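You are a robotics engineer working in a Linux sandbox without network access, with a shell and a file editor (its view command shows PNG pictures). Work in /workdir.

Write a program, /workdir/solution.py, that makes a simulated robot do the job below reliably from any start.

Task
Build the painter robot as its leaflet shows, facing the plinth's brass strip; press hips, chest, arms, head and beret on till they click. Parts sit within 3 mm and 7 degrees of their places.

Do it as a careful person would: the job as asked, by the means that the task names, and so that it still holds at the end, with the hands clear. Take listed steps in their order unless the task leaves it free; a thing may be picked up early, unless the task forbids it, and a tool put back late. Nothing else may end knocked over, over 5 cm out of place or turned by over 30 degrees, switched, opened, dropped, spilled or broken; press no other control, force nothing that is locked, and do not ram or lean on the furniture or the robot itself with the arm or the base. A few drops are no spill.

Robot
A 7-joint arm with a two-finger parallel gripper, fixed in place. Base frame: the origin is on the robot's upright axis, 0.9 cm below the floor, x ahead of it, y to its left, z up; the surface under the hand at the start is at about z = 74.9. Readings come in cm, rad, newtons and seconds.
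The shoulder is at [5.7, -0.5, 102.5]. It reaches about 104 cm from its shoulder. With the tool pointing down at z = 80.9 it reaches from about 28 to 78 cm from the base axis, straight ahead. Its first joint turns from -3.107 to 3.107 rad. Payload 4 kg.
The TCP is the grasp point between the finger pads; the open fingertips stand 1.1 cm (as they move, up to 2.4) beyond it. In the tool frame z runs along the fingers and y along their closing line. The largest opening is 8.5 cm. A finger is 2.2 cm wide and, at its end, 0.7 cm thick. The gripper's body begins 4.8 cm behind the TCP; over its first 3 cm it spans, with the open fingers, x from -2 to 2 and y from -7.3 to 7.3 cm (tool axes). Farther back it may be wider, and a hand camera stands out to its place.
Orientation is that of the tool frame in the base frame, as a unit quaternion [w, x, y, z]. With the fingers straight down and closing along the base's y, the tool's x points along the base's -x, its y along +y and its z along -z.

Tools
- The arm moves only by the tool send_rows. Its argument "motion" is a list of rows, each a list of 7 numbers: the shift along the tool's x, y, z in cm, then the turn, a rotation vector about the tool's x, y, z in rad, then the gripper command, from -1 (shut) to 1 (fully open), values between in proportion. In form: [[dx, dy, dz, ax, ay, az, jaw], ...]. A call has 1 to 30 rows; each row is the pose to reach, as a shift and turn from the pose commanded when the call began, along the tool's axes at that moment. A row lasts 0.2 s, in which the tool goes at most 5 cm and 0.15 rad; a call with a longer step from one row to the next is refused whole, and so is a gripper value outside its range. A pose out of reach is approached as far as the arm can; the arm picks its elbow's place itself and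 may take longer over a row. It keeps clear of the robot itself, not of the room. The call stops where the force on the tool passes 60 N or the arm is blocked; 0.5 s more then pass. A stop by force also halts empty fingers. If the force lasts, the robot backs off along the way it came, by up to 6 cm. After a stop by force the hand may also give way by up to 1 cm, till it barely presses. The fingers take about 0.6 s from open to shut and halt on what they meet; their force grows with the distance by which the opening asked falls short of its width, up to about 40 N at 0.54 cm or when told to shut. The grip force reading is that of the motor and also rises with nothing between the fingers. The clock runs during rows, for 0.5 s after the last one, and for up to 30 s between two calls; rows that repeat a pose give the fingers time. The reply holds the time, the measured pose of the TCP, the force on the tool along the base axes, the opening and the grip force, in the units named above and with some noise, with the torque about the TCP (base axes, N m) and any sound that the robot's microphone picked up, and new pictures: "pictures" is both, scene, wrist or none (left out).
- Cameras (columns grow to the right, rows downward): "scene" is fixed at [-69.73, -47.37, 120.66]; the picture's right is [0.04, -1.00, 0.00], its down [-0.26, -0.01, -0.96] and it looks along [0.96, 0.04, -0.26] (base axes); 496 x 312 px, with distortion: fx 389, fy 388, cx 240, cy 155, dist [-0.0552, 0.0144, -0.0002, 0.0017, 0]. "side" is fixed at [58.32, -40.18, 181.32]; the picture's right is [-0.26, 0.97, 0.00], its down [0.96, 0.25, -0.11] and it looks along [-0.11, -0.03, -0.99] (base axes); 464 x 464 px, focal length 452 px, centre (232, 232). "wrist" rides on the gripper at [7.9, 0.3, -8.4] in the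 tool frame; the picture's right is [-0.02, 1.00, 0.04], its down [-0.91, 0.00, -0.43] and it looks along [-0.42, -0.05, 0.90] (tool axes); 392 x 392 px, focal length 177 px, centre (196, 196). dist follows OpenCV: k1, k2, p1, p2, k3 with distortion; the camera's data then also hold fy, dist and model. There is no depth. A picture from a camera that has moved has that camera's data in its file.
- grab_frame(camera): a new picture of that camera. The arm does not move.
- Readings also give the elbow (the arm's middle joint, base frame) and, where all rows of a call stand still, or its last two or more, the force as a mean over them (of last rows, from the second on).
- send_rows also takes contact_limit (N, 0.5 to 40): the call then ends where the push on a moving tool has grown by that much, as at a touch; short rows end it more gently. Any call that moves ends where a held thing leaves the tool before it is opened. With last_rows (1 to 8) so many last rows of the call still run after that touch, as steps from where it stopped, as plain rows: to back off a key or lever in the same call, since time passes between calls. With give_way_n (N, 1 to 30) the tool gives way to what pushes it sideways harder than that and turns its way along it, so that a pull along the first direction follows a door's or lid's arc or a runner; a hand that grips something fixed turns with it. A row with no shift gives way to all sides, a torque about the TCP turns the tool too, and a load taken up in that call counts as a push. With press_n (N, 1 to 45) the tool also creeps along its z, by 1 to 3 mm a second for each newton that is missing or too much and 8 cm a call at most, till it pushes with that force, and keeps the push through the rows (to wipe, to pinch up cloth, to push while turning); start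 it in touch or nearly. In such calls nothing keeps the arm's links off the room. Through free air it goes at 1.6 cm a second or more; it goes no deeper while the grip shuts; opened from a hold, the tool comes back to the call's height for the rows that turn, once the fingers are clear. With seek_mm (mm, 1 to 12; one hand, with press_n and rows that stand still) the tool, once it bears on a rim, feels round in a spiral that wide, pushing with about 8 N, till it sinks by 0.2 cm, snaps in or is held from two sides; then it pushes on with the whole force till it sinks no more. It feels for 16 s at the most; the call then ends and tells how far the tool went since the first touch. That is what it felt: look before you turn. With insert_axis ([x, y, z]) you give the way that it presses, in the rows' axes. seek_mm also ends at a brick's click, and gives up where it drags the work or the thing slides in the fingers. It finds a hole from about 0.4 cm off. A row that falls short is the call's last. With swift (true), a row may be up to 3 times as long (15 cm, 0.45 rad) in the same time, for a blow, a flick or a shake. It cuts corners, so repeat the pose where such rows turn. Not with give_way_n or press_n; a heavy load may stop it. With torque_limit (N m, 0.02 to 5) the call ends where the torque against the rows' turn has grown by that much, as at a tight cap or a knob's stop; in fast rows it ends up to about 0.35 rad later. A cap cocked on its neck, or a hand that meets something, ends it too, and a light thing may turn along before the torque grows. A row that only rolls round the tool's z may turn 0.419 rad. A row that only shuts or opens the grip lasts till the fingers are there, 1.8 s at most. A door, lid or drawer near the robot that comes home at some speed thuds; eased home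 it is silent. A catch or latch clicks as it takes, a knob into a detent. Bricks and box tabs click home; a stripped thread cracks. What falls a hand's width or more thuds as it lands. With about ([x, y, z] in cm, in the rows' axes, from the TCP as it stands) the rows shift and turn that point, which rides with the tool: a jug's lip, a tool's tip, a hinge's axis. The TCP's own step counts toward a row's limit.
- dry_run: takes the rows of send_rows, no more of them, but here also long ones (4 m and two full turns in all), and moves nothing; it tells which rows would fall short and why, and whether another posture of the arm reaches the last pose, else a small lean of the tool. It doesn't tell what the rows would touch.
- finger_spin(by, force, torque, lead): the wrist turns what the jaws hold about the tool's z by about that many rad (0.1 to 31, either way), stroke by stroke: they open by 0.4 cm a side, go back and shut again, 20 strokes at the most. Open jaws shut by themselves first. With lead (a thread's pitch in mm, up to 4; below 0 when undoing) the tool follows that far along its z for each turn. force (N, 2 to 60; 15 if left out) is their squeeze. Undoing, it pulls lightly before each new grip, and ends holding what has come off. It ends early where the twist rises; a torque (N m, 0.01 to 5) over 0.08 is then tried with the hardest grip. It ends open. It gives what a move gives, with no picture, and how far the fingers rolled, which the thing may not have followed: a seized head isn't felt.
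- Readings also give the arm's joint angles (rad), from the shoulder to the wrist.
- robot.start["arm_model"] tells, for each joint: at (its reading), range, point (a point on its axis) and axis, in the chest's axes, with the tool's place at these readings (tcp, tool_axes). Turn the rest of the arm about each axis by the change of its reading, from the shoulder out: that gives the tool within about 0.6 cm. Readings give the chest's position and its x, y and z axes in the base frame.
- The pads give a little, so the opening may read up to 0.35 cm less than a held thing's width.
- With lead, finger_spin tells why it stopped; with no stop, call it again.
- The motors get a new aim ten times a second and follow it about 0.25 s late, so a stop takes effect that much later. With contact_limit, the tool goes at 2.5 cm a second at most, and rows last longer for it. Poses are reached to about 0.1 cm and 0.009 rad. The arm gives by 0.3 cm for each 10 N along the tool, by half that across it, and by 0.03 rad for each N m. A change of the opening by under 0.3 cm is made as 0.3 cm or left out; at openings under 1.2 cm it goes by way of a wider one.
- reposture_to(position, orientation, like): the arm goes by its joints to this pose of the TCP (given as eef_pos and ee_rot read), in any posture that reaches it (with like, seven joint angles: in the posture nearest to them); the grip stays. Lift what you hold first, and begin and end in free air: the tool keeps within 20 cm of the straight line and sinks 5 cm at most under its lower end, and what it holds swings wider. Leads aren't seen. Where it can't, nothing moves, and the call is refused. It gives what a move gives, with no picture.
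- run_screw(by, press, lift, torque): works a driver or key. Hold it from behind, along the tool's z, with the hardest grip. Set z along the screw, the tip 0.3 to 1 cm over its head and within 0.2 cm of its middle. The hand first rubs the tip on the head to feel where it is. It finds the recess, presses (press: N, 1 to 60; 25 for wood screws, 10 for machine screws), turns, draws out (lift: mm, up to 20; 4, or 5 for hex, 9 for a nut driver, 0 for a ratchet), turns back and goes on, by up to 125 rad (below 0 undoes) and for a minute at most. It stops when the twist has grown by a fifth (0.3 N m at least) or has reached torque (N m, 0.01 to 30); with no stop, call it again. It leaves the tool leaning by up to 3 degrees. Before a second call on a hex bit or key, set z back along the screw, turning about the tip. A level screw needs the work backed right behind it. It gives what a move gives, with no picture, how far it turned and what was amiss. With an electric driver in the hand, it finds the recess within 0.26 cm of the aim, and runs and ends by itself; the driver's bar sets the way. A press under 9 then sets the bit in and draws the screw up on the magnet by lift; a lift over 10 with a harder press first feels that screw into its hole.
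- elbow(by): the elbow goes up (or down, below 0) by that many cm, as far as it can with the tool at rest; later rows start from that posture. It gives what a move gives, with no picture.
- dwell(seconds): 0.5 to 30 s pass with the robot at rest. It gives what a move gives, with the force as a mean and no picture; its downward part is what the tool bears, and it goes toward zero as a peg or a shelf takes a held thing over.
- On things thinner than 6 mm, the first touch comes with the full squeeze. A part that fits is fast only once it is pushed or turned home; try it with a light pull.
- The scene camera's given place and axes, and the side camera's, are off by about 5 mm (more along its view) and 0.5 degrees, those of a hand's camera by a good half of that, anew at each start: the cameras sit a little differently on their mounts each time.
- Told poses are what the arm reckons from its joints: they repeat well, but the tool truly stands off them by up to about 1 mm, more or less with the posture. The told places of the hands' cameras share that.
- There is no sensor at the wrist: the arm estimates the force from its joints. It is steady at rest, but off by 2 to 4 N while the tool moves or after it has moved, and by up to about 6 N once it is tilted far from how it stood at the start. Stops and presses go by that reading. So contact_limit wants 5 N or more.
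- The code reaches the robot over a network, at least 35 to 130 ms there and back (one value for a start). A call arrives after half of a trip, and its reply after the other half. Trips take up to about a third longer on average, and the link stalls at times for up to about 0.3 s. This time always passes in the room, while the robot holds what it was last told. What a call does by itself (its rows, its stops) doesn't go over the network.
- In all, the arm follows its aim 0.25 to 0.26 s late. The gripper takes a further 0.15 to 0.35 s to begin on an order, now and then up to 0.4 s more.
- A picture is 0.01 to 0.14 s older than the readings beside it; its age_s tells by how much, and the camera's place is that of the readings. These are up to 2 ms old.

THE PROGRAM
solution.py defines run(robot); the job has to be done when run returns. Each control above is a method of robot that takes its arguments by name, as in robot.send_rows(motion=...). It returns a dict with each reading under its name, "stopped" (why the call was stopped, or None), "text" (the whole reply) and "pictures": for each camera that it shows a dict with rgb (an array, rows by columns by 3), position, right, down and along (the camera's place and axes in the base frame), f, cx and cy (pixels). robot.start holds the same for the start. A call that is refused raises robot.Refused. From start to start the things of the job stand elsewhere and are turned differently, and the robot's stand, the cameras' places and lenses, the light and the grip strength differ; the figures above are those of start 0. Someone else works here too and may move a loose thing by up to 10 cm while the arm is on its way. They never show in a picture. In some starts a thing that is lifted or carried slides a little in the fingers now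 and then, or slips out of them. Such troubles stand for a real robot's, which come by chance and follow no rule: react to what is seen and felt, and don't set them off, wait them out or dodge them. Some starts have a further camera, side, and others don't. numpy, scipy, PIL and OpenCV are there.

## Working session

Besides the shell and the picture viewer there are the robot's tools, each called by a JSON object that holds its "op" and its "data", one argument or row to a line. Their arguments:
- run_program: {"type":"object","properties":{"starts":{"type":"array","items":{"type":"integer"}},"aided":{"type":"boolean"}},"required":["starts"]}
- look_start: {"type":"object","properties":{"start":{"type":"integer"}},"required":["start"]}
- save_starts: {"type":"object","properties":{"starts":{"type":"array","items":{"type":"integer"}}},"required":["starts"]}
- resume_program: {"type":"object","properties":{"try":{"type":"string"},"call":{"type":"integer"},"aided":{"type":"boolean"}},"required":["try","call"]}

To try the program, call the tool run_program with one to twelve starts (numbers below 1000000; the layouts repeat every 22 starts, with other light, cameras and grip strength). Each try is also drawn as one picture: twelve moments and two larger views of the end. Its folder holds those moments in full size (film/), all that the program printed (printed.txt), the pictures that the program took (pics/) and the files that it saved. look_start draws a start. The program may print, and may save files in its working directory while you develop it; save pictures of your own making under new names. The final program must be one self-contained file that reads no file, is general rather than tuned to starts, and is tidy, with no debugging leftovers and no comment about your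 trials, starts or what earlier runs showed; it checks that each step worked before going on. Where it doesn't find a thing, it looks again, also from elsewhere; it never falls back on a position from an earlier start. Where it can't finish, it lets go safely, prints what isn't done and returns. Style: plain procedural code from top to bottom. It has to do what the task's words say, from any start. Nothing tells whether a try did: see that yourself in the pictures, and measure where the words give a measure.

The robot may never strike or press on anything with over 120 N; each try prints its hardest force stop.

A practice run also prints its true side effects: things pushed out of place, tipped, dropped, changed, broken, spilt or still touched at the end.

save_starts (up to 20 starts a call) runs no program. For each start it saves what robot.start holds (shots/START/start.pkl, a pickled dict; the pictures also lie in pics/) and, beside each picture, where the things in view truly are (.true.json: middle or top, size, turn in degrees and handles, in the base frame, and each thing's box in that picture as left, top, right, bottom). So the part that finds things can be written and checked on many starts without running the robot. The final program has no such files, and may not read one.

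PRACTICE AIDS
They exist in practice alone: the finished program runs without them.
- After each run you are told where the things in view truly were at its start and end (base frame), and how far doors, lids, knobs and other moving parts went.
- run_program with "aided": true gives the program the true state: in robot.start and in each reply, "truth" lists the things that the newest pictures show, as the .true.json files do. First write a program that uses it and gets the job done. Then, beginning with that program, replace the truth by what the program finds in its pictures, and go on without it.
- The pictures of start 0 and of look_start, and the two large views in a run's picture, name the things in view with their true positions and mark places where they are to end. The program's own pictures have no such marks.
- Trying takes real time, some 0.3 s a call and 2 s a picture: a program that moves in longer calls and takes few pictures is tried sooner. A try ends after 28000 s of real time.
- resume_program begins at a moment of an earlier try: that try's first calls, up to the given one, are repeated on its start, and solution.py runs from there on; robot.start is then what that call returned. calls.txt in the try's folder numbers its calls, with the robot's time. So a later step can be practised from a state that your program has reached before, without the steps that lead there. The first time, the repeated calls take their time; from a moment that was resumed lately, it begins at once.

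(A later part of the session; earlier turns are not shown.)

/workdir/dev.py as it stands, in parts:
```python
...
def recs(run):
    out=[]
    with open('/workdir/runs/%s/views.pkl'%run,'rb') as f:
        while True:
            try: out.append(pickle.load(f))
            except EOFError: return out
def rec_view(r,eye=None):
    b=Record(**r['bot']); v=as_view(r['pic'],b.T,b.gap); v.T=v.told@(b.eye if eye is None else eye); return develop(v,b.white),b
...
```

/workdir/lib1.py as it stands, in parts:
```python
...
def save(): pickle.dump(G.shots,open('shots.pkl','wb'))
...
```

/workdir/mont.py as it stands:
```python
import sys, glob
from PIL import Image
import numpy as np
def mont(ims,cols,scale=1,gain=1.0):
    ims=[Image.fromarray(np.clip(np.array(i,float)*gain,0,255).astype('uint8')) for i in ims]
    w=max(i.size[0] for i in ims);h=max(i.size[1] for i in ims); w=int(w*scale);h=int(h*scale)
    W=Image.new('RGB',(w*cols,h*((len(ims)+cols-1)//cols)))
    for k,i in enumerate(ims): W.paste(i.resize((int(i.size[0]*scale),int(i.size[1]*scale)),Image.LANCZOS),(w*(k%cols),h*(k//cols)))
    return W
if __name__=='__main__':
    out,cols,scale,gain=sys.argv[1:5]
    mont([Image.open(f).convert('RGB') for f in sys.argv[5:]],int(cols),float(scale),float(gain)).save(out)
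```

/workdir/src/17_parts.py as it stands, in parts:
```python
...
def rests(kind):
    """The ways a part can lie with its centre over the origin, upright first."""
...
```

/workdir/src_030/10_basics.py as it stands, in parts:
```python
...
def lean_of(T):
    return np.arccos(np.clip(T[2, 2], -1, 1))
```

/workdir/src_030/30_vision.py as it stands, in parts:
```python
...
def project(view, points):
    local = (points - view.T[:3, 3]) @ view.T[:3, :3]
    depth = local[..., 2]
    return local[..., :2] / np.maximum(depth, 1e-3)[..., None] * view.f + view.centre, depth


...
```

```bash
cd /workdir && cat src/40_arm.py src/45_plan.py src/20_hand.py
```

```text
# ---------------------------------------------------------------- reach and room

UPPER_ARM, FOREARM, WRIST = 42.07, 31.43, 30.95
LEAST_ANGLES = np.array([-2.9, 0.15, -1, 0.36, -1.9, 0.25, -2.75])
MOST_ANGLES = np.array([2.1, PI, 1, 2.45, 1.9, 1.95, 2.75])
DOWN = np.diag([1.0, -1.0, -1.0, 1.0])


def bearing(bot, place):
    return np.arctan2(place[1] - bot.shoulder[1], place[0] - bot.shoulder[0])


def posture(bot, T):
    """Joint angles that reach a tool pose, or each of many, with the elbow up."""
    wrist = T[..., :3, 3] - WRIST * T[..., :3, 2] - bot.shoulder
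    bend = ((wrist ** 2).sum(-1) - UPPER_ARM ** 2 - FOREARM ** 2) / (2 * UPPER_ARM * FOREARM)
    q1, q4 = np.arctan2(wrist[..., 1], wrist[..., 0]), np.arccos(np.clip(bend, -1, 1))
    q2 = (np.arctan2(norm(wrist[..., :2], axis=-1), wrist[..., 2])
          - np.arctan2(FOREARM * np.sin(q4), UPPER_ARM + FOREARM * np.cos(q4)))
    forearm = Rotation.from_euler('ZY', np.stack([q1, q2 + q4], -1)).as_matrix()
    M = np.swapaxes(forearm, -1, -2) @ T[..., :3, :3]
    return np.stack([q1, q2, 0 * q1, q4, -np.arctan2(M[..., 1, 2], M[..., 0, 2]),
                     np.arccos(np.clip(M[..., 2, 2], -1, 1)),
                     np.arctan2(M[..., 2, 1], M[..., 2, 0])], -1)


def tool_pose(bot, q):
    return (pose(bot.shoulder, Z * q[0]) @ spin(Y, q[1]) @ pose(Z * UPPER_ARM, Y * q[3])
            @ pose(Z * FOREARM, -Z * q[4]) @ spin(Y, q[5]) @ pose(Z * WRIST, Z * (PI - q[6])))


def strain(bot, T, slack=0.0):
    """How awkward a tool pose, or each of many, is for the arm; infinite if out of reach.

    The upper arm has to lean outwards: when it stands upright, the shoulder can spin round.
    """
    joints = posture(bot, T)
    _, q2, _, q4, _, q6, q7 = joints.T
    cost = (0.06 * q7 ** 2 + 2 * np.maximum(abs(q7) - 2.2, 0) + 3 * np.maximum(0.65 - q4, 0)
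            + 40 * np.maximum(0.6 - q6, 0) ** 2 + 2 * np.maximum(0.3 - q2, 0))
    fine = (joints > LEAST_ANGLES - slack) & (joints < MOST_ANGLES + slack)
    return np.where(fine.all(-1), cost, np.inf)


@functools.lru_cache(maxsize=None)
def hand_boxes(width, gap):
    """Boxes round the hand and the sweep of its fingers, in tool x, |y| and z."""
    inner, outer, tip, back = width / 2, gap / 2, tip_of(width), tip_of(gap)
    spans = np.array([[span(1.1), (inner + 0.12, outer + 0.7), (back - 3.8, tip)],
                      [span(0.9), (inner + 0.7, outer + 1.3), (back - 3.8, tip - 0.2)],
                      [span(1.4), (inner + 0.12, outer + 1.7), (back - 5.0, tip - 3.7)],
                      [span(2.0), (inner + 0.3, outer + 3.1), (-7.0, tip - 4.7)],
                      [span(2.0), span(max(6.7, outer + 3.1)), (-9.0, -4.8)],
                      [span(3.9), span(3.9), (-14.0, -7.8)],
                      [(3.8, 10.5), span(1.9), (-14.0, -7.6)],
                      [(-6.0, -3.3), span(1.9), (-11.0, -7.0)],
                      [(-4.5, 8.7), span(4.7), (-22.0, -13.5)],
                      [span(5.5), span(5.5), (-36.0, -22.0)]])
    return spans.mean(2), np.ptp(spans, axis=2) / 2


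def hand_corners(width, gap):
    middles, halves = hand_boxes(width, gap)
    corners = middles[:, None] + halves[:, None] * list(itertools.product((-1, 1), repeat=3))
    return np.r_[corners, corners * (1, -1, 1)].reshape(-1, 3)


def room_for_hand(T, width, gap, points):
    """The distance from the hand at a pose to the nearest of some points, up to 4 cm."""
    local = (points - T[:3, 3]) @ T[:3, :3]
    local[:, 1] = abs(local[:, 1])
    local = local[(abs(local[:, 0] - 2) < 12.5) & (local[:, 1] < 11.5) & (local[:, 2] < 6.5)]
    room = 4.0
    for middle, half in zip(*hand_boxes(width, gap)):
        x, y, z = (abs(local - middle) - half).T
        room = np.maximum(np.maximum(x, y), z).min(initial=room)
    return room


def room_for_arm(bot, T, width, gap, points):
    q = posture(bot, T)
    along = spin(Z, q[0])[:3, :3] @ spin(Y, q[1] + q[3])[:3, 2]
    high = points[points[:, 2] > bot.table + 10] - (T[:3, 3] - WRIST * T[:3, 2])
    aside = norm(high - np.clip(high @ along, -FOREARM, 0)[:, None] * along, axis=1)
    return min(room_for_hand(T, width, gap, points), aside.min(initial=99) - 6)


def all_but(bot, *some):
    return [thing for thing in bot.things if not any(thing is other for other in some)]


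def surroundings(bot, without=None):
    """Points on all the known things that are not in the hand, and under whatever overhangs."""
    clouds = [apply(thing.T, skin(thing.kind)) for thing in all_but(bot, without, bot.held)]
    points = np.concatenate([np.zeros((0, 3))] + clouds)
    high = points[np.argsort(-points[:, 2])[:(points[:, 2] > bot.table + 8).sum()]]
    tops = high[np.unique(np.round(high[:, :2] / 0.4) @ (1000, 1), return_index=True)[1]]
    under = tops[:, None] - Z * np.arange(2, 28, 2)[:, None]
    return np.r_[points, under[under[..., 2] > bot.table + 2.5]]


def room_in_passing(bot, T, points):
    """The room that the arm and what it holds have at a pose, the table included."""
    gap = round(min(bot.gap, 8.5), 1)
    room = min(room_for_arm(bot, T, gap, gap, points),
               apply(T, hand_corners(gap, gap))[:, 2].min() - bot.table)
    if bot.held:
        own = skin(bot.held.kind)
        local = apply(inv(T @ bot.hold), points)
        beyond = np.maximum(own.min(0) - local, local - own.max(0)).max(1)
        room = min(beyond.min(initial=room), apply(T @ bot.hold, own)[:, 2].min() - bot.table)
    return room


# ---------------------------------------------------------------- moving


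class Trouble(Exception):
    """A step did not go as it should."""


class Slipped(Trouble):
    """The part is no longer between the fingers."""


class Unreached(Trouble):
    """The arm did not get to where it was sent."""


class Lost(Exception):
    """The job cannot go on."""


def take_in(bot, reply):
    w, x, y, z = reply['ee_rot']
    bot.T = pose(reply['eef_pos'], Rotation.from_quat([x, y, z, w]).as_rotvec())
    bot.joints, bot.gap = np.array(reply['joint angles']), reply['finger_gap']
    bot.force, bot.pictures = np.array(reply['force']), reply.get('pictures')
    bot.stopped, bot.text = reply.get('stopped') or '', reply['text']
    bot.clicked |= any(line.startswith('heard') and ('snap' in line or 'click' in line)
                       for line in bot.text.splitlines())


def command(bot, control, **arguments):
    """Calls one of the robot's controls, and checks that what the hand held is still there."""
    try:
        take_in(bot, control(**arguments))
    except bot.robot.Refused as refusal:
        raise Unreached('a move was refused: %s' % refusal)
    if bot.held:
        bot.held.T = bot.T @ bot.hold
        if 'left the tool' in bot.text or bot.gap < 0.6 * bot.width:
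            bot.aim = bot.T
            raise Slipped('the %s slipped from the fingers' % bot.held.kind)


def follow(bot, poses, **options):
    """Sends the tool through poses, keeping track of the pose that is commanded."""
    for first in range(0, len(poses), 30):
        part = poses[first:first + 30]
        steps = [inv(bot.aim) @ T for T in part]
        rows = [[*map(float, S[:3, 3]), *map(float, turn_of(S)), bot.jaw] for S in steps]
        command(bot, bot.robot.send_rows, motion=rows, **options)
        if "row's line" in bot.text:
            bot.aim = min((between(A, B, share) for A, B in zip([bot.aim] + part, part)
                           for share in np.linspace(0, 1, 11)), key=lambda T: apart(T, bot.T))
        else:
            bot.aim = bot.T if bot.stopped or 'press_n' in options else part[-1]
        if bot.stopped or apart(bot.aim, bot.T) > 1:
            break


def paced(corners, step):
    """Rows along a chain of poses, none longer than the step, eased at both ends."""
    run = np.cumsum([0] + [max(norm(B[:3, 3] - A[:3, 3]) / step, norm(turn_of(inv(A) @ B)) / 0.13)
                           + 1e-6 for A, B in zip(corners, corners[1:])])
    count = int(run[-1]) + 1
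    shares = np.cumsum([0.4] + [1] * count + [0.4] if count > 1 and step > 1 else [1] * count)
    at = np.interp(shares / shares[-1] * run[-1], run, np.arange(len(run)))
    index = np.minimum(at.astype(int), len(run) - 2)
    return [between(corners[i], corners[i + 1], a - i) for a, i in zip(at, index)]


def move(bot, *corners, step=3.5):
    """Moves through free air, and makes sure that the tool has arrived."""
    for _ in range(3):
        follow(bot, paced([bot.aim, *corners], step))
        if bot.stopped:
            raise Unreached('the arm ' + bot.stopped)
        off = inv(corners[-1]) @ bot.T
        arrived = norm(off[:3, 3]) < 0.2 and norm(turn_of(off)) < 0.014
        LOG(keep=dict(off=off)); arrived or LOG('  off', off[:3, 3].round(2), turn_of(off).round(3), bot.joints)
        bot.aim = between(bot.aim, bot.T, 0.3 if arrived else 1)
        if arrived:
            return
        nearest = np.argmin([apart(bot.T, T) for T in corners])
        corners = corners[min(nearest + 1, len(corners) - 1):]
    raise Unreached('the arm did not reach a pose')


def feel(bot, T, step=0.3, limit=6.0):
    """Moves straight towards a pose; tells whether something was met on the way."""
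    for attempt in range(6):
        before = bot.T
        follow(bot, paced([bot.aim, T], step if not attempt else min(step, 0.15)),
               contact_limit=limit)
        if not bot.stopped or (attempt and apart(before, bot.T) < 0.15):
            break
    return bool(bot.stopped)


def set_jaw(bot, gap):
    bot.jaw = float(np.clip(gap / 4.25 - 1, -1, 1))
    follow(bot, [bot.aim])


def lifted_to(bot, T, height):
    """A pose raised to a height, shifted and straightened as far as the arm's joints ask."""
    T = raised(T, max(height - T[2, 3], 0))
    for _ in range(4):
        wrist = T[:3, 3] - WRIST * T[:3, 2] - bot.shoulder
        nearest = 7.5 + np.sqrt(max(FOREARM ** 2 - (wrist[2] - 41.4) ** 2, 0))
        farthest = np.sqrt(max(72.4 ** 2 - wrist[2] ** 2, nearest ** 2))
        radius = norm(wrist[:2])
        T = pose(unit(wrist * (1, 1, 0)) * (np.clip(radius, nearest, farthest) - radius)) @ T
        q = posture(bot, T)
        if q[5] < 1.96:
            break
        T = moved(tool_pose(bot, np.r_[q[:5], 1.94, q[6]]), T[:3, 3])
    return T


def way_to(bot, T):
    """Tool poses up to a goal; a held part keeps as near to the straight line as it can."""
    first, last = posture(bot, bot.aim), posture(bot, T)
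    first[6] = bot.joints[6] + wrap(first[6] - bot.joints[6])
    count = int(max(abs(last - first).max() / 0.12, norm(T[:3, 3] - bot.aim[:3, 3]) / 2)) + 2
    swing = np.array([tool_pose(bot, q) for q in np.linspace(first, last, count)])
    line, way = np.linspace(bot.aim[:3, 3], T[:3, 3], count), swing.copy()
    for share in (1, 0.6, 0.3, 0) if bot.held else ():
        way[:, :3, 3] = share * line + (1 - share) * swing[:, :3, 3]
        if (strain(bot, way) <= strain(bot, swing) + 1)[1:-1].all():
            break
    return [bot.aim, *way[1:-1], T]


def travel(bot, T):
    """Goes to a pose by a way that passes over everything known."""
    points = np.r_[surroundings(bot), bot.clutter]
    way = way_to(bot, T)
    ends = [room_in_passing(bot, end, points) - 0.1 for end in (bot.aim, T)]
    heights = []
    for W in way:
        need = min(2.5, ends[0] + apart(W, way[0]) / 3, ends[1] + apart(W, T) / 3)
        heights.append(next((z for z in np.arange(W[2, 3], bot.table + 40, 1.5)
                             if room_in_passing(bot, lifted_to(bot, W, z), points) > need),
                            bot.table + 40))
    heights = np.minimum(np.maximum.accumulate(heights), np.maximum.accumulate(heights[::-1])[::-1])
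    lifts = np.where(heights > [W[2, 3] + 0.01 for W in way], heights, 0)
    heights = ndimage.maximum_filter1d(lifts, 3)
    up = [lifted_to(bot, bot.aim, z) for z in np.arange(bot.aim[2, 3] + 3, heights[0], 3)]
    down = [lifted_to(bot, T, z) for z in np.arange(T[2, 3] + 3, heights[-1], 3)]
    move(bot, *up, *[lifted_to(bot, W, z) for W, z in zip(way, heights)], *down[::-1], T)


def hand_pose(bot, place, yaw=0.0, lean=0.0, sway=0.0):
    """The tool at a place: camera outwards but for the yaw, fingers leaning outwards and aside."""
    return (pose(place, Z * bearing(bot, place)) @ spin(Y, -lean) @ spin(X, sway) @ spin(Z, yaw)
            @ DOWN)


def perch(bot, angle, radius=46, height=36, lean=0.2):
    """A tool pose high over the table at a bearing."""
    place = apply(pose((*bot.shoulder[:2], bot.table), Z * angle), (radius, 0, height))
    return hand_pose(bot, place, lean=lean)


def withdraw(bot):
    """Takes the hand up, by the shoulder alone if need be, and the arm into its usual posture."""
    heights = np.linspace(bot.aim[2, 3], bot.table + 37, 6)[1:]
    follow(bot, paced([bot.aim] + [lifted_to(bot, bot.aim, z) for z in heights], 3.5))
    bot.aim = bot.T
    if bot.T[2, 3] < bot.table + 33:
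        axis = spin(Z, bot.joints[0])[:3, 1]
        swing = [nudged(bot.T, np.r_[0, 0, 0, -angle * axis], bot.shoulder)
                 for angle in np.arange(0, 0.9, 0.05)]
        follow(bot, paced([T for T in swing if T[2, 3] < bot.table + 38], 3.5))
    if bot.T[2, 3] > bot.table + 30:
        T = perch(bot, np.clip(bearing(bot, bot.T[:3, 3]), -2.5, 1.5))
        x, y, z, w = Rotation.from_matrix(T[:3, :3]).as_quat().tolist()
        with contextlib.suppress(Unreached):
            command(bot, bot.robot.reposture_to, position=T[:3, 3].tolist(),
                    orientation=[w, x, y, z], like=posture(bot, T).tolist())
    bot.aim = bot.T


def unwind(bot):
    """In free air: undoes a flip of the wrist, or a swing of the elbow to one side."""
    if bot.joints[5] < -0.5:
        withdraw(bot)
    elif abs(bot.joints[2]) > 0.7:
        with contextlib.suppress(Unreached):
            command(bot, bot.robot.elbow, by=30)
        bot.aim = bot.T

# ---------------------------------------------------------------- choosing grips

REGRIP = 2.5
SPARE = np.where(hand_corners(1.0, 2.0)[:, 2] > 0, 0.17, 0.8)


def opening(width):
    return min(width + 1.2, 8.5)


def turns_alike(kind):
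    """The ways to turn a part that leave it looking the same."""
    turns = [spin(Z, a) for a in np.arange(24 if kind in ROUND else 1) * PI / 12]
    if kind in EITHER_WAY_UP:
        turns += [pose(Z * EITHER_WAY_UP[kind], Y * PI) @ T for T in turns]
    return np.array(turns)


@functools.lru_cache(maxsize=None)
def grasps(kind):
    """All tool poses in a part's frame in which the jaws can hold it."""
    found = []
    for (point, axis, width, loose, seated), side, pitch in itertools.product(
            GRIPS[kind], (-1, 1), np.arange(36) * PI / 18):
        ahead = Y if axis is Z else unit(axis * axis[2] - Z)
        frame = pose(point)
        frame[:3, :3] = np.c_[np.cross(side * axis, ahead), side * axis, ahead]
        wider = skin(kind)[abs((skin(kind) - point) @ axis) > width / 2 + 0.65]
        for depth, shift in [(1.4, 0), (0.9, 0), (0.5, 0), (0.28, 0), (0.3, 0.6), (0.3, -0.6),
                             (0.05, 0.6), (0.05, -0.6)]:
            G = frame @ spin(Y, pitch) @ pose((shift, 0, depth - tip_of(width)))
            if (room_for_hand(G, width, opening(width), skin(kind)) > 0
                    and room_for_hand(G, width, opening(width), wider) > 0.3):
                shallow = 0.9 * (1.5 - depth) + 0.6 * abs(shift)
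                found.append((G, width, loose + shallow, seated + shallow,
                              apply(G, hand_corners(width, opening(width)))))
    G, width, loose, seated, corners = map(np.array, zip(*found))
    table = Record(G=G, width=width, loose=loose, seated=np.full(len(G), NEVER), corners=corners)
    for rest in rests(kind):
        number = from_above(table, rest.T @ turns_alike(kind), 0)[1]
        table.seated[number] = seated[number]
    return table


def from_above(table, poses, floor):
    """Pairs of pose and grasp numbers with level jaws and the hand clear of a floor."""
    slant = np.einsum('sa,gab->sgb', poses[:, 2, :3], table.G[:, :3, 1:3])
    level = abs(slant[..., 0]) < abs(slant[..., 0]).min() + 0.1
    turn, number = np.nonzero(level & (slant[..., 1] < -0.55))
    heights = np.einsum('nca,na->nc', table.corners[number], poses[turn, 2, :3]) - SPARE
    clear = heights.min(1) + poses[turn, 2, 3] > floor
    return turn[clear], number[clear]


def handholds(bot, kind, T, rise, seated=False):
    """Grasp numbers, tool poses and costs with which the arm reaches a part at a pose."""
    table, alike = grasps(kind), T @ turns_alike(kind)
    floor = apply(T, skin(kind))[:, 2].min()
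    turn, number = from_above(table, alike, floor if floor < bot.table + 1.5 else bot.table)
    tools = alike[turn] @ table.G[number]
    tilt = np.arccos(np.clip(-tools[:, 2, 2], -1, 1))
    cost = (table.seated if seated else table.loose)[number]
    if len(tools):
        cost += ((2.5 if seated else 1) * (tilt + 2 * tilt ** 2)
                 + np.maximum(strain(bot, tools), strain(bot, raised(tools, rise))))
    keep = np.isfinite(cost)
    return number[keep], tools[keep], cost[keep]


def seat_holds(bot, step, seat):
    rise = step.depth - step.slides + 1.2
    return handholds(bot, step.kind, raised(seat, step.slides), rise, seated=True)


def crowding(bot, T, width, points):
    """The cost of the nearness of other things to the hand at a grasp."""
    gap = opening(width)
    room = min(room_for_arm(bot, T, width, gap, points),
               room_for_hand(raised(T, 3), width, gap, points))
    if room < 0:
        return np.inf
    doubt = max(2 - room_for_arm(bot, T, width, gap, bot.clutter), 0)
    return 0.8 * max(1.5 - room, 0) ** 2 + 60 * max(0.18 - room, 0) + doubt ** 2


def free_spots(bot, thing):
    """A few bare places on the table, within easy reach, where a part may be set down."""
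    others = np.r_[surroundings(bot, thing)[::5], bot.clutter]
    spots = bot.bare[:, :2]
    room = np.array([(norm(others[:, :2] - spot, axis=1) - 0.4 * (others[:, 2] - bot.table)).min()
                     for spot in spots])
    size = norm(skin(thing.kind) - centre_of(thing.kind), axis=1).max()
    merit = (np.minimum(room, size + 7) + np.minimum(bot.bare[:, 2], size + 2)
             + 0.15 * np.minimum(bot.bare[:, 2], 12)
             - 0.02 * (norm(spots - bot.shoulder[:2], axis=1) - 50) ** 2
             - 0.03 * norm(spots - thing.T[:2, 3], axis=1))
    chosen = []
    for k in np.argsort(-merit):
        if len(chosen) < 4 and merit[k] > merit.max() - 7 and all(
                norm(spots[k] - spot) > 6 for spot, _ in chosen):
            chosen.append((spots[k], 0.15 * (merit.max() - merit[k])))
    return chosen


def rise_to_free(bot, thing):
    """How far a part must be lifted to be well off the table, and off any peg."""
    points = surroundings(bot, thing)
    peg = points[norm(points[:, :2] - thing.T[:2, 3], axis=1) < 0.8, 2].max(initial=0)
    bottom = apply(thing.T, skin(thing.kind))[:, 2].min()
    return np.clip(max(peg + 1.2, bot.table + 4) - bottom, 1.2, 9.5)


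def plan_grip(bot, thing, step):
    """The first carry of the cheapest chain of carries that ends with a part on its seat."""
    kind, points = thing.kind, surroundings(bot, thing)
    holds = [handholds(bot, kind, thing.T, rise_to_free(bot, thing)),
             seat_holds(bot, step, seat_of(bot, step))]
    for failed in bot.failed_grips:
        holds[0][2][:] += [2.0 * (apart(tool, failed) < 3) for tool in holds[0][1]]
    plan = cheapest_chain(bot, kind, holds, points)
    if not plan or plan.cost > 2 * REGRIP:
        for (spot, toll), rest, k in itertools.product(free_spots(bot, thing), rests(kind),
                                                      range(12)):
            if not (k and kind in ROUND and abs(rest.T[2, 2]) > 0.99):
                lying = pose([*spot, bot.table], Z * (bearing(bot, spot) + k * PI / 6)) @ rest.T
                number, tools, cost = handholds(bot, kind, lying, 4)
                holds.append((number, tools, cost + (REGRIP + toll + 12 * (not rest.firm)) / 2))
        plan = cheapest_chain(bot, kind, holds, points)
    if not plan and lean_of(thing.T) > 0.5:
        plan = plan_tumble(bot, thing, holds[0], points)
    if not plan:
        raise Trouble('no grip will do for the ' + step.name)
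    return plan


def cheapest_chain(bot, kind, holds, points):
    """Searches from place 0 to place 1, checking for room only where the search leads."""
    table = grasps(kind)
    number, tools, cost = map(np.concatenate, zip(*holds))
    place = np.repeat(np.arange(len(holds)), [len(hold[0]) for hold in holds])
    checked = np.zeros(len(cost), bool)

    def spread(source):
        lying, held = np.full(len(holds), np.inf), np.full(len(table.G), np.inf)
        lying[source] = 0
        for _ in range(5):
            np.minimum.at(held, number, lying[place] + cost)
            np.minimum.at(lying, place, held[number] + cost)
        return lying, held

    for _ in range(120):
        (to_lying, to_held), (from_lying, from_held) = spread(0), spread(1)
        if np.isinf(to_lying[1]):
            break
        through = cost + np.minimum(to_lying[place] + from_held[number],
                                    to_held[number] + from_lying[place])
        if checked[through < to_lying[1] + 1e-6].all():
            first = np.where(place == 0, cost + from_held[number], np.inf).argmin()
            second = np.where(number == number[first], cost + from_lying[place], np.inf).argmin()
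            hold = inv(table.G[number[first]])
            return Record(tool=tools[first], hold=hold, width=table.width[number[first]],
                          goal=tools[second] @ hold, final=place[second] == 1, cost=to_lying[1])
        through[checked] = np.inf
        for k in np.argsort(through)[:min(60, np.isfinite(through).sum())]:
            cost[k] += crowding(bot, tools[k], table.width[number[k]], points)
            checked[k] = True
    return None


def releases(kind, hold, width):
    """Costs and tool poses for letting go of a part low over the origin, the upright ones first."""
    found = []
    for pitch in np.arange(-16, 17) * PI / 36:
        tool = DOWN @ spin(Y, pitch)
        part = apply(tool @ hold, skin(kind))[:, 2].min()
        hand = (apply(tool, hand_corners(width, opening(width)))[:, 2] - SPARE).min()
        if part - hand < 3.5:
            found.append((0.5 * max(part - hand, 0) + 4 * lean_of(tool @ hold),
                          raised(tool, -min(part, hand))))
    return sorted(found, key=lambda release: release[0])


def place_aside(bot, thing, hold, width):
    """Where to let go of a part over the bare table, as nearly upright as the hand can turn it."""
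    points, least, goal = surroundings(bot, thing), np.inf, None
    for (cost, tool), (spot, toll), k in itertools.product(releases(thing.kind, hold, width),
                                                          free_spots(bot, thing), range(12)):
        if 5 * cost + toll < least:
            tool = pose([*spot, bot.table], Z * k * PI / 6) @ tool
            cost = (5 * cost + toll + max(strain(bot, tool), strain(bot, raised(tool, 4)))
                    + crowding(bot, tool, width, points))
            if cost < least:
                least, goal = cost, tool @ hold
    if goal is None:
        raise Trouble('there is no room to set the %s down' % thing.kind)
    return goal


def plan_tumble(bot, thing, holds, points):
    """A carry that tips a part so far that it settles on another side."""
    table, (number, tools, cost) = grasps(thing.kind), holds
    ends = {n: releases(thing.kind, inv(table.G[n]), table.width[n])[0][0] for n in set(number)}
    for k in np.argsort(cost + [5 * ends[n] for n in number]):
        hold, width = inv(table.G[number[k]]), table.width[number[k]]
        if crowding(bot, tools[k], width, points) < 8:
            return Record(tool=tools[k], hold=hold, width=width, final=False, cost=cost[k],
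                          goal=place_aside(bot, thing, hold, width))
    return None


def seat_of(bot, step):
    """Where a step's part belongs, going by the part that carries it."""
    below = next((other.seat for other in STEPS if other.name == step.onto), np.eye(4))
    return bot.built[step.onto].T @ inv(below) @ step.seat

# ---------------------------------------------------------------- the hand


def tip_of(gap):
    """How far the fingertips stand beyond the TCP at an opening."""
    return np.sqrt(5.7 ** 2 - (gap / 2 - 0.6) ** 2) - 3.3


@functools.lru_cache(maxsize=None)
def hand_solids(gap):
    half, tip = gap / 2, tip_of(gap)
    solids = [box(HAND, span(1.6), span(4.2), (-8.5, -5.2)), drum(HAND, 3.8, -14, -8.0)]
    for side in (-1, 1):
        link = [(half + 0.3, tip - 4.7), (half + 1.6, tip - 4.7), (half + 3.1, tip - 5.6),
                (6.6, -7.2), (6.6, -9.0), (0.7, -8.3)]
        solids += [box(HAND, span(1.1), span(0.35, side * (half + 0.35)), (tip - 3.75, tip)),
                   box(HAND, span(0.8), span(0.3, side * (half + 1.0)), (tip - 3.75, tip - 0.3)),
                   box(HAND, span(1.35), span(0.75, side * (half + 0.85)), (tip - 5.0, tip - 3.8)),
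                   solid(HAND, [(x, side * y, z) for x in (-1.95, 1.95) for y, z in link])]
    return solids
```

```bash
cd /workdir && cat dev.py | head -80; cat pc.py; ls; ls tries | tail -30
```

```text
import glob as _g, json, pickle, time, sys
_src=sorted(_g.glob('/workdir/src/*.py'))
for _f in _src: exec(compile(open(_f).read(),_f,'exec'))
from mont import mont
KIND={'maquette plinth':'plinth','robot boot':'boot','robot leg':'leg','ribbed waist ring':'ring','robot collar':'collar','tiny paint pot':'pot','tiny paintbrush':'brush','robot hip block':'hips','robot chest':'chest','robot arm with a fist':'fist','robot arm with a flat hand':'palm','robot head':'head','robot beret':'beret','brush stand':'stand'}
def true_pose(t):
    k=KIND[t['name']]; p=np.concatenate([s.points for s in SOLIDS[k]]); lo,hi=p.min(0),p.max(0); lo[2]=0
    return pose(t['centre'])@spin(Z,np.radians(t['yaw']))@spin(X,np.radians(t['tilt']))@pose(-(lo+hi)/2)
def layout(s):
    th={}
    for f in sorted(_g.glob(f'/workdir/shots/{s%22}/pics/*.true.json')):
        for t in json.load(open(f))['things']: th[(t['name'],tuple(t['centre']))]=t
    return list(th.values())
def load(run): return pickle.load(open(f'/workdir/runs/{run}/shots.pkl','rb'))
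def draw(v,bodies,s=2,gamma=0.6):
    im=cv2.resize((255*(v.rgb/255.)**gamma).astype('uint8'),None,fx=s,fy=s,interpolation=cv2.INTER_CUBIC)
    for sol,T in bodies:
        for p in sol:
            px,d=project(v,apply(T,p.points))
            if d.min()<0.5: continue
            h=cv2.convexHull(((px+0.5)*s-0.5).astype(np.float32))
            cv2.polylines(im,[np.round(h*8).astype(np.int32)],True,(0,255,0),1,cv2.LINE_AA,3)
    return im
def tool_T(r):
    q=r['ee_rot']; return pose(r['eef_pos'],Rotation.from_quat([q[1],q[2],q[3],q[0]]).as_rotvec())
def shot_view(c): return as_view(c,tool_T(c['read']),c['read']['finger_gap'])
def compare(found,truth):
    out=[];used=set()
    for t in truth:
        k=KIND.get(t['name'])
        if not k: continue
        T=true_pose(t); c=[(norm(place_of(f)-apply(T,centre_of(k))),i) for i,f in enumerate(found) if f.kind==k]
        if not c or min(c)[0]>2.5: out.append('MISS-'+k); continue
        d,i=min(c); used.add(i); f=found[i]; a=min(norm(turn_of(inv(T)@f.T@S)) for S in turns_alike(k))
        out.append('%s %.2f'%(k[:3],f.quality)+(' ANG%.0f'%np.degrees(a) if a>0.2 else '')+(' D%.1f'%d if d>0.8 else ''))
    return ', '.join(out+['FALSE-%s %.2f %s'%(f.kind,f.quality,f.T[:2,3].round()) for i,f in enumerate(found) if i not in used])
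KEEP={}
def LOG(*a,keep=None):
    if keep: KEEP.update(keep)
    else: print(*a)
def survey_of(s):
    S=load('007_start%d'%s); cs=[c for c in S if c['tag'][0] in('in','out')]
    th={}
    for c in cs:
        for t in c['truth']: th[(t['name'],tuple(t['centre']))]=t
    th=list(th.values()); tz=[t for t in th if 'plinth' in t['name']][0]['foot_top_z'][0]
    return S,[shot_view(c) for c in cs],th,tz
def CMP(*a): return ''
def recs(run):
    out=[]
    with open('/workdir/runs/%s/views.pkl'%run,'rb') as f:
        while True:
            try: out.append(pickle.load(f))
            except EOFError: return out
def rec_view(r,eye=None):
    b=Record(**r['bot']); v=as_view(r['pic'],b.T,b.gap); v.T=v.told@(b.eye if eye is None else eye); return develop(v,b.white),b
np.set_printoptions(precision=2,suppress=True,linewidth=200)
from dev import *
from PIL import Image
run=sys.argv[1]; R=recs(run); P=np.array(eval(sys.argv[2])); W=int(sys.argv[3]); ims=[]
for i in map(int,sys.argv[4:]):
    v,b=rec_view(R[i])
    px=np.clip(project(v,P[None])[0][0].round().astype(int),0,391)
    a=np.pad((255*(v.rgb/255)**0.8).astype('uint8'),((W,W),(W,W),(0,0)))[px[1]:px[1]+2*W,px[0]:px[0]+2*W]
    ims.append(cv2.resize(a,(300,300),interpolation=cv2.INTER_CUBIC))
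Image.fromarray(np.hstack(ims)).save('pics/m.png')
__pycache__
aid.py
col.py
cols.pkl
crop.py
dev.py
e.py
e1.py
e2.py
e3.py
e4.py
ed.py
elb.py
exp1.py
fitgeo.py
flips.py
geo.py
hc.py
held.pkl
hooks.py
lay.py
lay2.py
lay3.py
lg.py
lib0.py
lib1.py
mk.py
mont.py
new.txt
o1.txt
o2.txt
old.txt
pc.py
pics
runs
shots
sl2.py
sl3.py
slips.py
solution.py
src
src_019
src_020
src_023
src_025
src_026
src_030
start0
t.py
t9.py
tcol.py
tcol2.py
tdet.py
tdet2.py
tj.py
tmap.py
tmiss.py
touches.sh
tp_a.txt
tp_b.txt
tplan.py
tpot.py
trest.py
tway.py
tx.py
v.py
v1.py
x1.py
x2.pyls: cannot access 'tries': No such file or directory
```

```bash
cd /workdir && cat hooks.py mk.py lg.py; cat src/50_look.py
```

```text
import pickle, time, copy, traceback
_txt=open('texts.txt','w'); _log=open('log.txt','w'); _views=[]; _truth={}; _offs=[]; _t0=time.time(); _calls=[0]
KIND={'maquette plinth':'plinth','robot boot':'boot','robot leg':'leg','ribbed waist ring':'ring','robot collar':'collar','tiny paint pot':'pot','tiny paintbrush':'brush','robot hip block':'hips','robot chest':'chest','robot arm with a fist':'fist','robot arm with a flat hand':'palm','robot head':'head','robot beret':'beret','brush stand':'stand'}
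def _mid(k):
    p=np.concatenate([s.points for s in SOLIDS[k]]); lo,hi=p.min(0),p.max(0); lo[2]=0; return (lo+hi)/2
def LOG(*a,keep=None):
    if keep and 'view' in keep:
        v,b=keep['view'],keep['bot']
        with open('views.pkl','ab') as f: pickle.dump(dict(pic=b.pictures['wrist'],truth=_truth.get('now'),call=_calls[0],bot={k:x for k,x in vars(b).items() if k not in('robot','pictures')}),f)
        _views.append(1)
    elif keep and 'off' in keep: _offs.append((norm(keep['off'][:3,3]),norm(turn_of(keep['off']))))
    elif not keep: print(*a,'#%d'%(len(_views)-1),file=_log,flush=True)
def CMP(*things):
    out=[]
    for th in things:
        c=apply(th.T,_mid(th.kind)); ts=[t for t in (_truth.get('now') or [] if len(things)==1 else _truth.get('all',[])) if KIND.get(t['name'])==th.kind]
        s='%s q%.2f'%(th.kind,th.quality)
        if ts:
            t=min(ts,key=lambda t:norm(t['centre']-c)); d=c-t['centre']
            dy=0 if th.kind in ROUND else wrap(np.degrees(np.arctan2(th.T[1,0],th.T[0,0]))-t['yaw'],360); dt=np.degrees(lean_of(th.T))-t['tilt']
            if len(things)==1 or norm(d)>0.7 or abs(dy)>15 or 15<abs(dt)<165: s+=' E(%.2f %.2f %.2f y%.0f t%.0f)'%(*d,dy,dt)
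        out.append(s)
    return ', '.join(out)
_take_in=take_in
def take_in(bot,reply):
    _calls[0]+=1
    if reply.get('pictures') and reply.get('truth') is not None: _truth['now']=reply['truth']; _truth['all']=_truth.get('all',[])[-600:]+reply['truth']
    _take_in(bot,reply)
    h=[l for l in bot.text.splitlines() if l.startswith('heard')]
    if h: LOG('  ',h[0][:60])
    _txt.write('%d %s\n'%(_calls[0]-1,bot.text.replace('\n',' | '))); _txt.flush()
_run=run
def run(robot):
    try: _run(robot)
    except Exception: print(traceback.format_exc()[-900:])
    LOG('end real %.0f cpu %.0f calls %d'%(time.time()-_t0,time.process_time(),_calls[0]),np.percentile(_offs,[50,90],axis=0).round(3).tolist())
import glob,re,sys
src=''.join(open(f).read().rstrip('\n')+'\n\n' for f in sorted(glob.glob('/workdir/src/*.py')))
src=re.sub(r'\n{4,}','\n\n\n',src).rstrip('\n')+'\n'
if sys.argv[1]=='final':
    src=''.join(l for l in src.splitlines(True) if not l.strip().startswith(('LOG(','old = ')))
else:
    src+=open('/workdir/hooks.py').read()
    if len(sys.argv)>2: src+=open(sys.argv[2]).read()
open('/workdir/solution.py','w').write(src); print(len(src.splitlines()),'lines')
import sys,re
o=''
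for l in open('/workdir/runs/%s/log.txt'%sys.argv[1]):
    if len(sys.argv)>2 and not re.search(sys.argv[2],l): continue
    l=re.sub(r' +',' ',l.strip()).replace('[ ','[').replace(' ]',']')
    l=re.sub(r'(?<![\d.])0\.(\d)',r'.\1',l); l=re.sub(r'-?(?<![\d.])0\.(?!\d)','0',l)
    if not re.match('==|held|inspect|TROUB|found|confirm',l): l=re.sub(r' #-?\d+$','',l)
    o+=('\n' if l.startswith('==') else ' | ')+l
print(o)

# ---------------------------------------------------------------- looking

NEAR, FAR = 19, 30
SIGHT_LINES = unit([(-down, aside, 1) for down in (0.05, 0.45) for aside in (-0.45, 0, 0.45)])


def as_view(picture, tool, gap):
    told = pose(picture['position'], turn_of(np.c_[picture['right'], picture['down'],
                                                   picture['along']]))
    view = Record(told=told, T=told, f=picture['f'], rgb=np.asarray(picture['rgb']),
                  centre=np.array([picture['cx'], picture['cy']]) - 0.5,
                  hand=(hand_solids(round(min(gap, 8.5), 1)), tool))
    view.size = np.array(view.rgb.shape[1::-1])
    view.blocked = cover(view, [view.hand], 8)
    return view


def snap(bot):
    """A picture from the hand's camera, with the arm at rest."""
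    follow(bot, [bot.aim], pictures='wrist')
    view = as_view(bot.pictures['wrist'], bot.T, bot.gap)
    view.T = view.told @ bot.eye
    LOG(keep=dict(view=view, bot=bot))
    return develop(view, bot.white)


def viewpoints(bot, place, distance, slant, count, variety):
    """Tool poses that show a place from different sides, at about a slant from straight above."""
    angles = np.array(list(itertools.product(np.linspace(-1.8, 1.8, 7), (-0.3, 0, 0.3, 0.6, 0.9),
                                             (-0.45, 0, 0.45))))
    tools = np.repeat([hand_pose(bot, place, *angle) for angle in angles], len(SIGHT_LINES), 0)
    sights = np.einsum('nij,nj->ni', tools[:, :3, :3], np.tile(SIGHT_LINES, (len(angles), 1)))
    tools[:, :3, 3] -= distance * sights + tools[:, :3, :3] @ bot.camera
    others = [thing for thing in bot.things if norm(place_of(thing) - place) > 3]
    hidden = cast(place + Z, -sights, bodies_of(others))[0] < distance
    merit = (-strain(bot, tools) - 2 * abs(np.arccos(-sights[:, 2]) - slant) - 1.5 * hidden
             - np.repeat(0.5 * abs(angles[:, 1:]).sum(1), len(SIGHT_LINES)))
    points = np.r_[surroundings(bot), bot.clutter]
    chosen, parallax, turned = [], np.full(len(tools), 0.9), np.full(len(tools), 1.5)
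    while len(chosen) < count and np.isfinite(merit.max()):
        k = np.argmax(merit + 3 * parallax + variety * turned)
        merit[k] = -np.inf
        if room_in_passing(bot, tools[k], points) > 2.5 and (
                apply(tools[k], hand_corners(0.0, 8.5))[:, 2].min() > bot.table + 5.5):
            chosen.append(tools[k])
            parallax = np.minimum(parallax, norm(sights - sights[k], axis=1))
            turned = np.minimum(turned, norm(tools[:, :3, :3] - tools[k, :3, :3], axis=(1, 2)))
    return chosen


def views_of(bot, place, distance, slant=0.55, count=3, variety=0.0):
    if bot.gap < 6:
        set_jaw(bot, 8.5)
    for farther in (0, 6, 12, 20):
        tools = viewpoints(bot, place, distance + farther, slant, count, variety)
        if len(tools) == count:
            break
    tools.sort(key=lambda T: -posture(bot, T)[6] * np.sign(bot.joints[6]))
    views = []
    for tool in tools:
        travel(bot, tool)
        views.append(snap(bot))
    unwind(bot)
    return views


def sweep(bot, angles, radius, lean):
    """Pictures from along an arc high over the table."""
    views = []
    for tool in (perch(bot, angle, radius, 33, lean) for angle in angles):
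        if np.isfinite(strain(bot, tool)):
            travel(bot, tool)
            views.append(snap(bot))
    return views


def calibrate(bot, views, height_leeway):
    """Finds the plinth's pose together with how the camera truly sits on the hand."""
    plinth, start = bot.plinth, bot.plinth.T
    prior = np.diag(1 / np.array([0.3, 0.3, 0.6] + [0.006] * 3 + [3, 3, height_leeway, 1]) ** 2)
    for window in (12, 10, 8, 6, 4, 3, 2, 2, 2):
        H = prior
        g = -prior @ np.r_[bot.eye[:3, 3], turn_of(bot.eye), (plinth.T - start)[:3, 3], 0]
        for view in views:
            view.T = view.told @ bot.eye
            world, slopes, miss, weight = edge_terms(view, SOLIDS['plinth'], plinth.T, [view.hand],
                                                     window, 300)
            seen = slopes @ view.T[:3, :3]
            J = np.c_[-seen, np.cross(seen, apply(inv(view.T), world)), slopes,
                      np.cross(world - plinth.T[:3, 3], slopes)[:, 2]]
            weight = weight * (2 / window) ** 2
            H, g = H + J.T @ (J * weight[:, None]), g + J.T @ (weight * miss)
        step = np.linalg.solve(H, g)
        bot.eye = bot.eye @ pose(step[:3], step[3:6])
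        plinth.T = nudged(plinth.T, np.r_[step[6:9], Z * step[9]], plinth.T[:3, 3])


def figure_solids(bot):
    """The plinth and all that is built on it as one body, in the plinth's frame."""
    return [solid(piece.colour, apply(inv(bot.plinth.T) @ thing.T, piece.points))
            for thing in bot.built.values() for piece in SOLIDS[thing.kind]]


def shift_figure(bot, T):
    change = T @ inv(bot.plinth.T)
    LOG('  figure', (T - bot.plinth.T)[:2, 3].round(2), turn_of(change)[2].round(3))
    for thing in bot.built.values():
        thing.T = change @ thing.T


def track_figure(bot, views):
    """Corrects where the figure stands, and makes sure that the views show it there."""
    figure = list(bot.built.values())
    shift_figure(bot, fit(views, figure_solids(bot), bot.plinth.T, STANDING, all_but(bot, *figure),
                          (8, 5, 3, 2, 2)))
    verdicts = [judge(views, thing.kind, thing.T, all_but(bot, thing))
                for thing in figure[:1] + figure[1:][-5:]]
    LOG('  Q', np.average([v.quality for v in verdicts], weights=[v.shown for v in verdicts]).round(2), round(sum(v.shown for v in verdicts), 1))
    if sum(verdict.shown * (0.25 - verdict.quality) for verdict in verdicts) > 0.03:
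        raise Trouble('the plinth is not where it was')


def find_figure(bot):
    """Finds the figure anew from high above, in case it has been pushed."""
    base = bot.plinth.T
    radius = 62 if norm(base[:2, 3] - bot.shoulder[:2]) < 56 else 46
    if bot.gap < 6:
        set_jaw(bot, 8.5)
    views = sweep(bot, bearing(bot, base[:3, 3]) + np.array([-0.3, 0, 0.3]), radius, 0.2)
    pushes = itertools.product(range(-13, 14), range(-13, 14), np.linspace(-0.75, 0.75, 11))
    poses = base @ [pose((x, y, 0), Z * turn) for x, y, turn in pushes]
    aims = np.concatenate([apply(thing.T, skin(thing.kind)) for thing in bot.built.values()])
    score = 0
    for view in views:
        ways = unit(aims[::len(aims) // 300] - view.T[:3, 3])
        reach, colour, body, _ = cast(view.T[:3, 3], ways, [(figure_solids(bot), base)])
        points = apply(inv(base), view.T[:3, 3] + ways[body == 0] * reach[body == 0, None])
        world = points @ np.swapaxes(poses[:, :3, :3], 1, 2) + poses[:, None, :3, 3]
        row, column, shown = pixels_at(view, world, view.blocked)
        score = score + ((view.like[colour[body == 0], row, column] / 255 - 0.45) * shown).mean(1)
    if score.max() > 0 and score[len(poses) // 2] < 0.85 * score.max():
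        shift_figure(bot, poses[score.argmax()])
        track_figure(bot, views)
        track_figure(bot, views_of(bot, place_of(list(bot.built.values())[-1]), 22))
```

```bash
cd /workdir && export OMP_NUM_THREADS=1 && python - <<'E'
from dev import *
from PIL import Image
R=recs('030_start113')
ims=[]
for ids,P in (((165,166,167,168),(62.6,-11)),((184,185,186,187),(49.3,28.9))):
    row=[]
    for i in ids:
        v,b=rec_view(R[i]); W=45
        px=np.clip(project(v,np.array([[*P,b.table]]))[0][0].round().astype(int),0,391)
        a=np.pad((255*(v.rgb/255)**0.8).astype('uint8'),((W,W),(W,W),(0,0)))[px[1]:px[1]+2*W,px[0]:px[0]+2*W]
        row.append(cv2.resize(a,(250,250),interpolation=cv2.INTER_CUBIC))
    ims.append(np.hstack(row))
Image.fromarray(np.vstack(ims)).save('pics/m.png')
for r in rests('beret'): print(r.firm, np.degrees(lean_of(r.T)), r.T[:3,3])
for r in rests('collar'): print(r.firm, np.degrees(lean_of(r.T)), r.T[:3,3])
E
python lg.py 030_start113 | grep -n "== beret" | cut -c1-900
```

```text
True 0.0 [-0. -0. -0.]
True 151.58270199453318 [0.   0.41 2.03]
False 179.99973896856847 [0.  0.  2.2]
False 83.69070681587786 [0.   0.85 2.37]
True 0.0 [-0. -0. -0.]
True 87.2200260832484 [0.   0.5  1.75]
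16:== beret 940.0 #142 | round [85. -2. 74.] [] [] | found beret q.90 .99 .0 .02 #145 | plan True 4.9 8.1 tilts .35 .35 | confirm [0 .03 0] 1.0 .92 #146 | gripped 5.0 [.05 .02 .05] bias [.07 .01 -.08] [.001 -.021 .001] | TROUBLE the beret slipped from the fingers [75.4 3.4 16.2] #147
17:== beret 977.9 #150 | look far [76. 3. 73.] | round [76. 3. 74.] [] [] | round [77. 3. 74.] [] [] | found beret q.91 .98 .0 .03 #156 | plan True 4.9 3.5 tilts .0 .0 | confirm [0 -.04 0] .99 .9 #157 | gripped 4.96 [.04 -.01 -.05] bias [.05 0 -.06] [-.004 -.008 0] | heard: thud | TROUBLE the beret slipped from the fingers [68.7 7.9 27.1] #158
18:== beret 1032.7 #161 | look far [69. 8. 73.] | round [69. 8. 74.] [] [] | round [63. -11. 74.] [] [] | found beret q.72 .91 .03 -.62 #167 | plan True 4.9 2.8 tilts .03 .0 | confirm [-.01 -.01 0] .91 .65 #168 | gripped 5.28 [.04 0 .03] bias [0 0 0] [0 0 0] | figure [-.03 .02] .005 | Q .59 3.1 | carrier [.05 -.02 0] head q.63 | held [.01 0 .01] [0 .003 0] .0 beret q.72 #170 | touch False .93 [0 .03] [-.4 -.1 1.6] | down False -.43 [-1.4 0 2.2] | press 49 [.14 .33 -1.18] [1.5 2.5 16.5] False | figure [.01 0] -.008 | Q .52 7.9 | inspect [.44 .1 .82] [.104 .221 .059] .87 beret q.31 #172
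19:== beret 1100.8 #172 | round [61. 12. 99.] [] [] | found beret q.54 .9 .63 24.85 #175 | plan True 4.9 6.3 tilts .07 .7 | confirm [.05 -.05 0] .91 .82 #176 | gripped 5.0 [-.03 .02 0] bias [.05 .01 -.06] [0 .013 0] | figure [-.05 -.06] .004 | Q .36 1.5 | carrier [0 0 0] head q.63 | held [0 -.01 -.01] [.001 .001 0] .6 beret q.54 #178 | touch True -.74 [.03 .04] [-.1 -.2 .2] | figure [.02 .03] .001 | Q .28 1.6 | carrier [0 0 0] head q.63 | held [.05 -.02 -.03] [.002 .027 .001] .67 beret q.54 #179 | off [.18 .01 -.16] [.001 .003 0] [.777 .391 .382 1.798 .637 .607 -1.312] | off [.17 .02 -.16] [-.002 0 .001] [.775 .393 .379 1.794 .632 .611 -1.307] | off [.16 -.01 -.17] [-.001 .003 .001] [.778 .393 .382 1.796 .635 .609 -1.314] | TROUBLE the arm did not reach a pose [60.3 12.5 26.1] #179 | held [0 0 0] [.001 .011 0] .7 beret q.54 #180
20:== beret 1163.4 #183 | round [49. 29. 76.] [] [] | found beret q.54 .85 .19 -.56 #186 | plan True 4.9 3.0 tilts .19 .0 | confirm [-.16 .07 0] .78 .33 #187 | heard: thud | gap 2.92 | off [-.04 .15 .19] [-.01 -.006 -.001] [.445 .878 -.094 1.431 -.084 .962 -.463] | TROUBLE the fingers did not get the beret [49.3 28.7 4.8] #187 | off [-.07 .19 .15] [.003 -.004 .007] [-.08 .62 .005 .953 -.007 1.37 .003]
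21:== beret 1205.6 #190 | round [49. 29. 74.] [] [] | gone stand .0 | gone brush .16 | round [29. 20. 75.] [] ['brush', 'stand'] | found beret q.86 .98 .0 -.03 #196 | plan True 4.9 5.1 tilts .17 .18 | confirm [-.01 -.01 0] .99 .81 #197 | gripped 4.96 [.04 -.02 -.05] bias [.04 0 -.14] [.003 -.025 0] | figure [.06 .03] -.004 | Q .58 3.6 | carrier [.01 -.02 0] head q.63 | held [0 0 .03] [0 .006 0] .82 beret q.86 #199 | touch False .72 [-.01 0] [-1.6 .7 7.6] | down True .03 [-1.2 .6 4.] | heard: snap | press 49 [.01 0 -.14] [-5.4 -.6 26.6] True | off [-.04 .01 -.24] [-.003 .001 -.001] [.18 .764 .03 .789 -.117 1.745 -.565] | figure [-.03 .01] -.004 | Q .53 7.9 | inspect [0 .01 -.01] [-.01 .007 -.002] .98 beret q.89 #201
```

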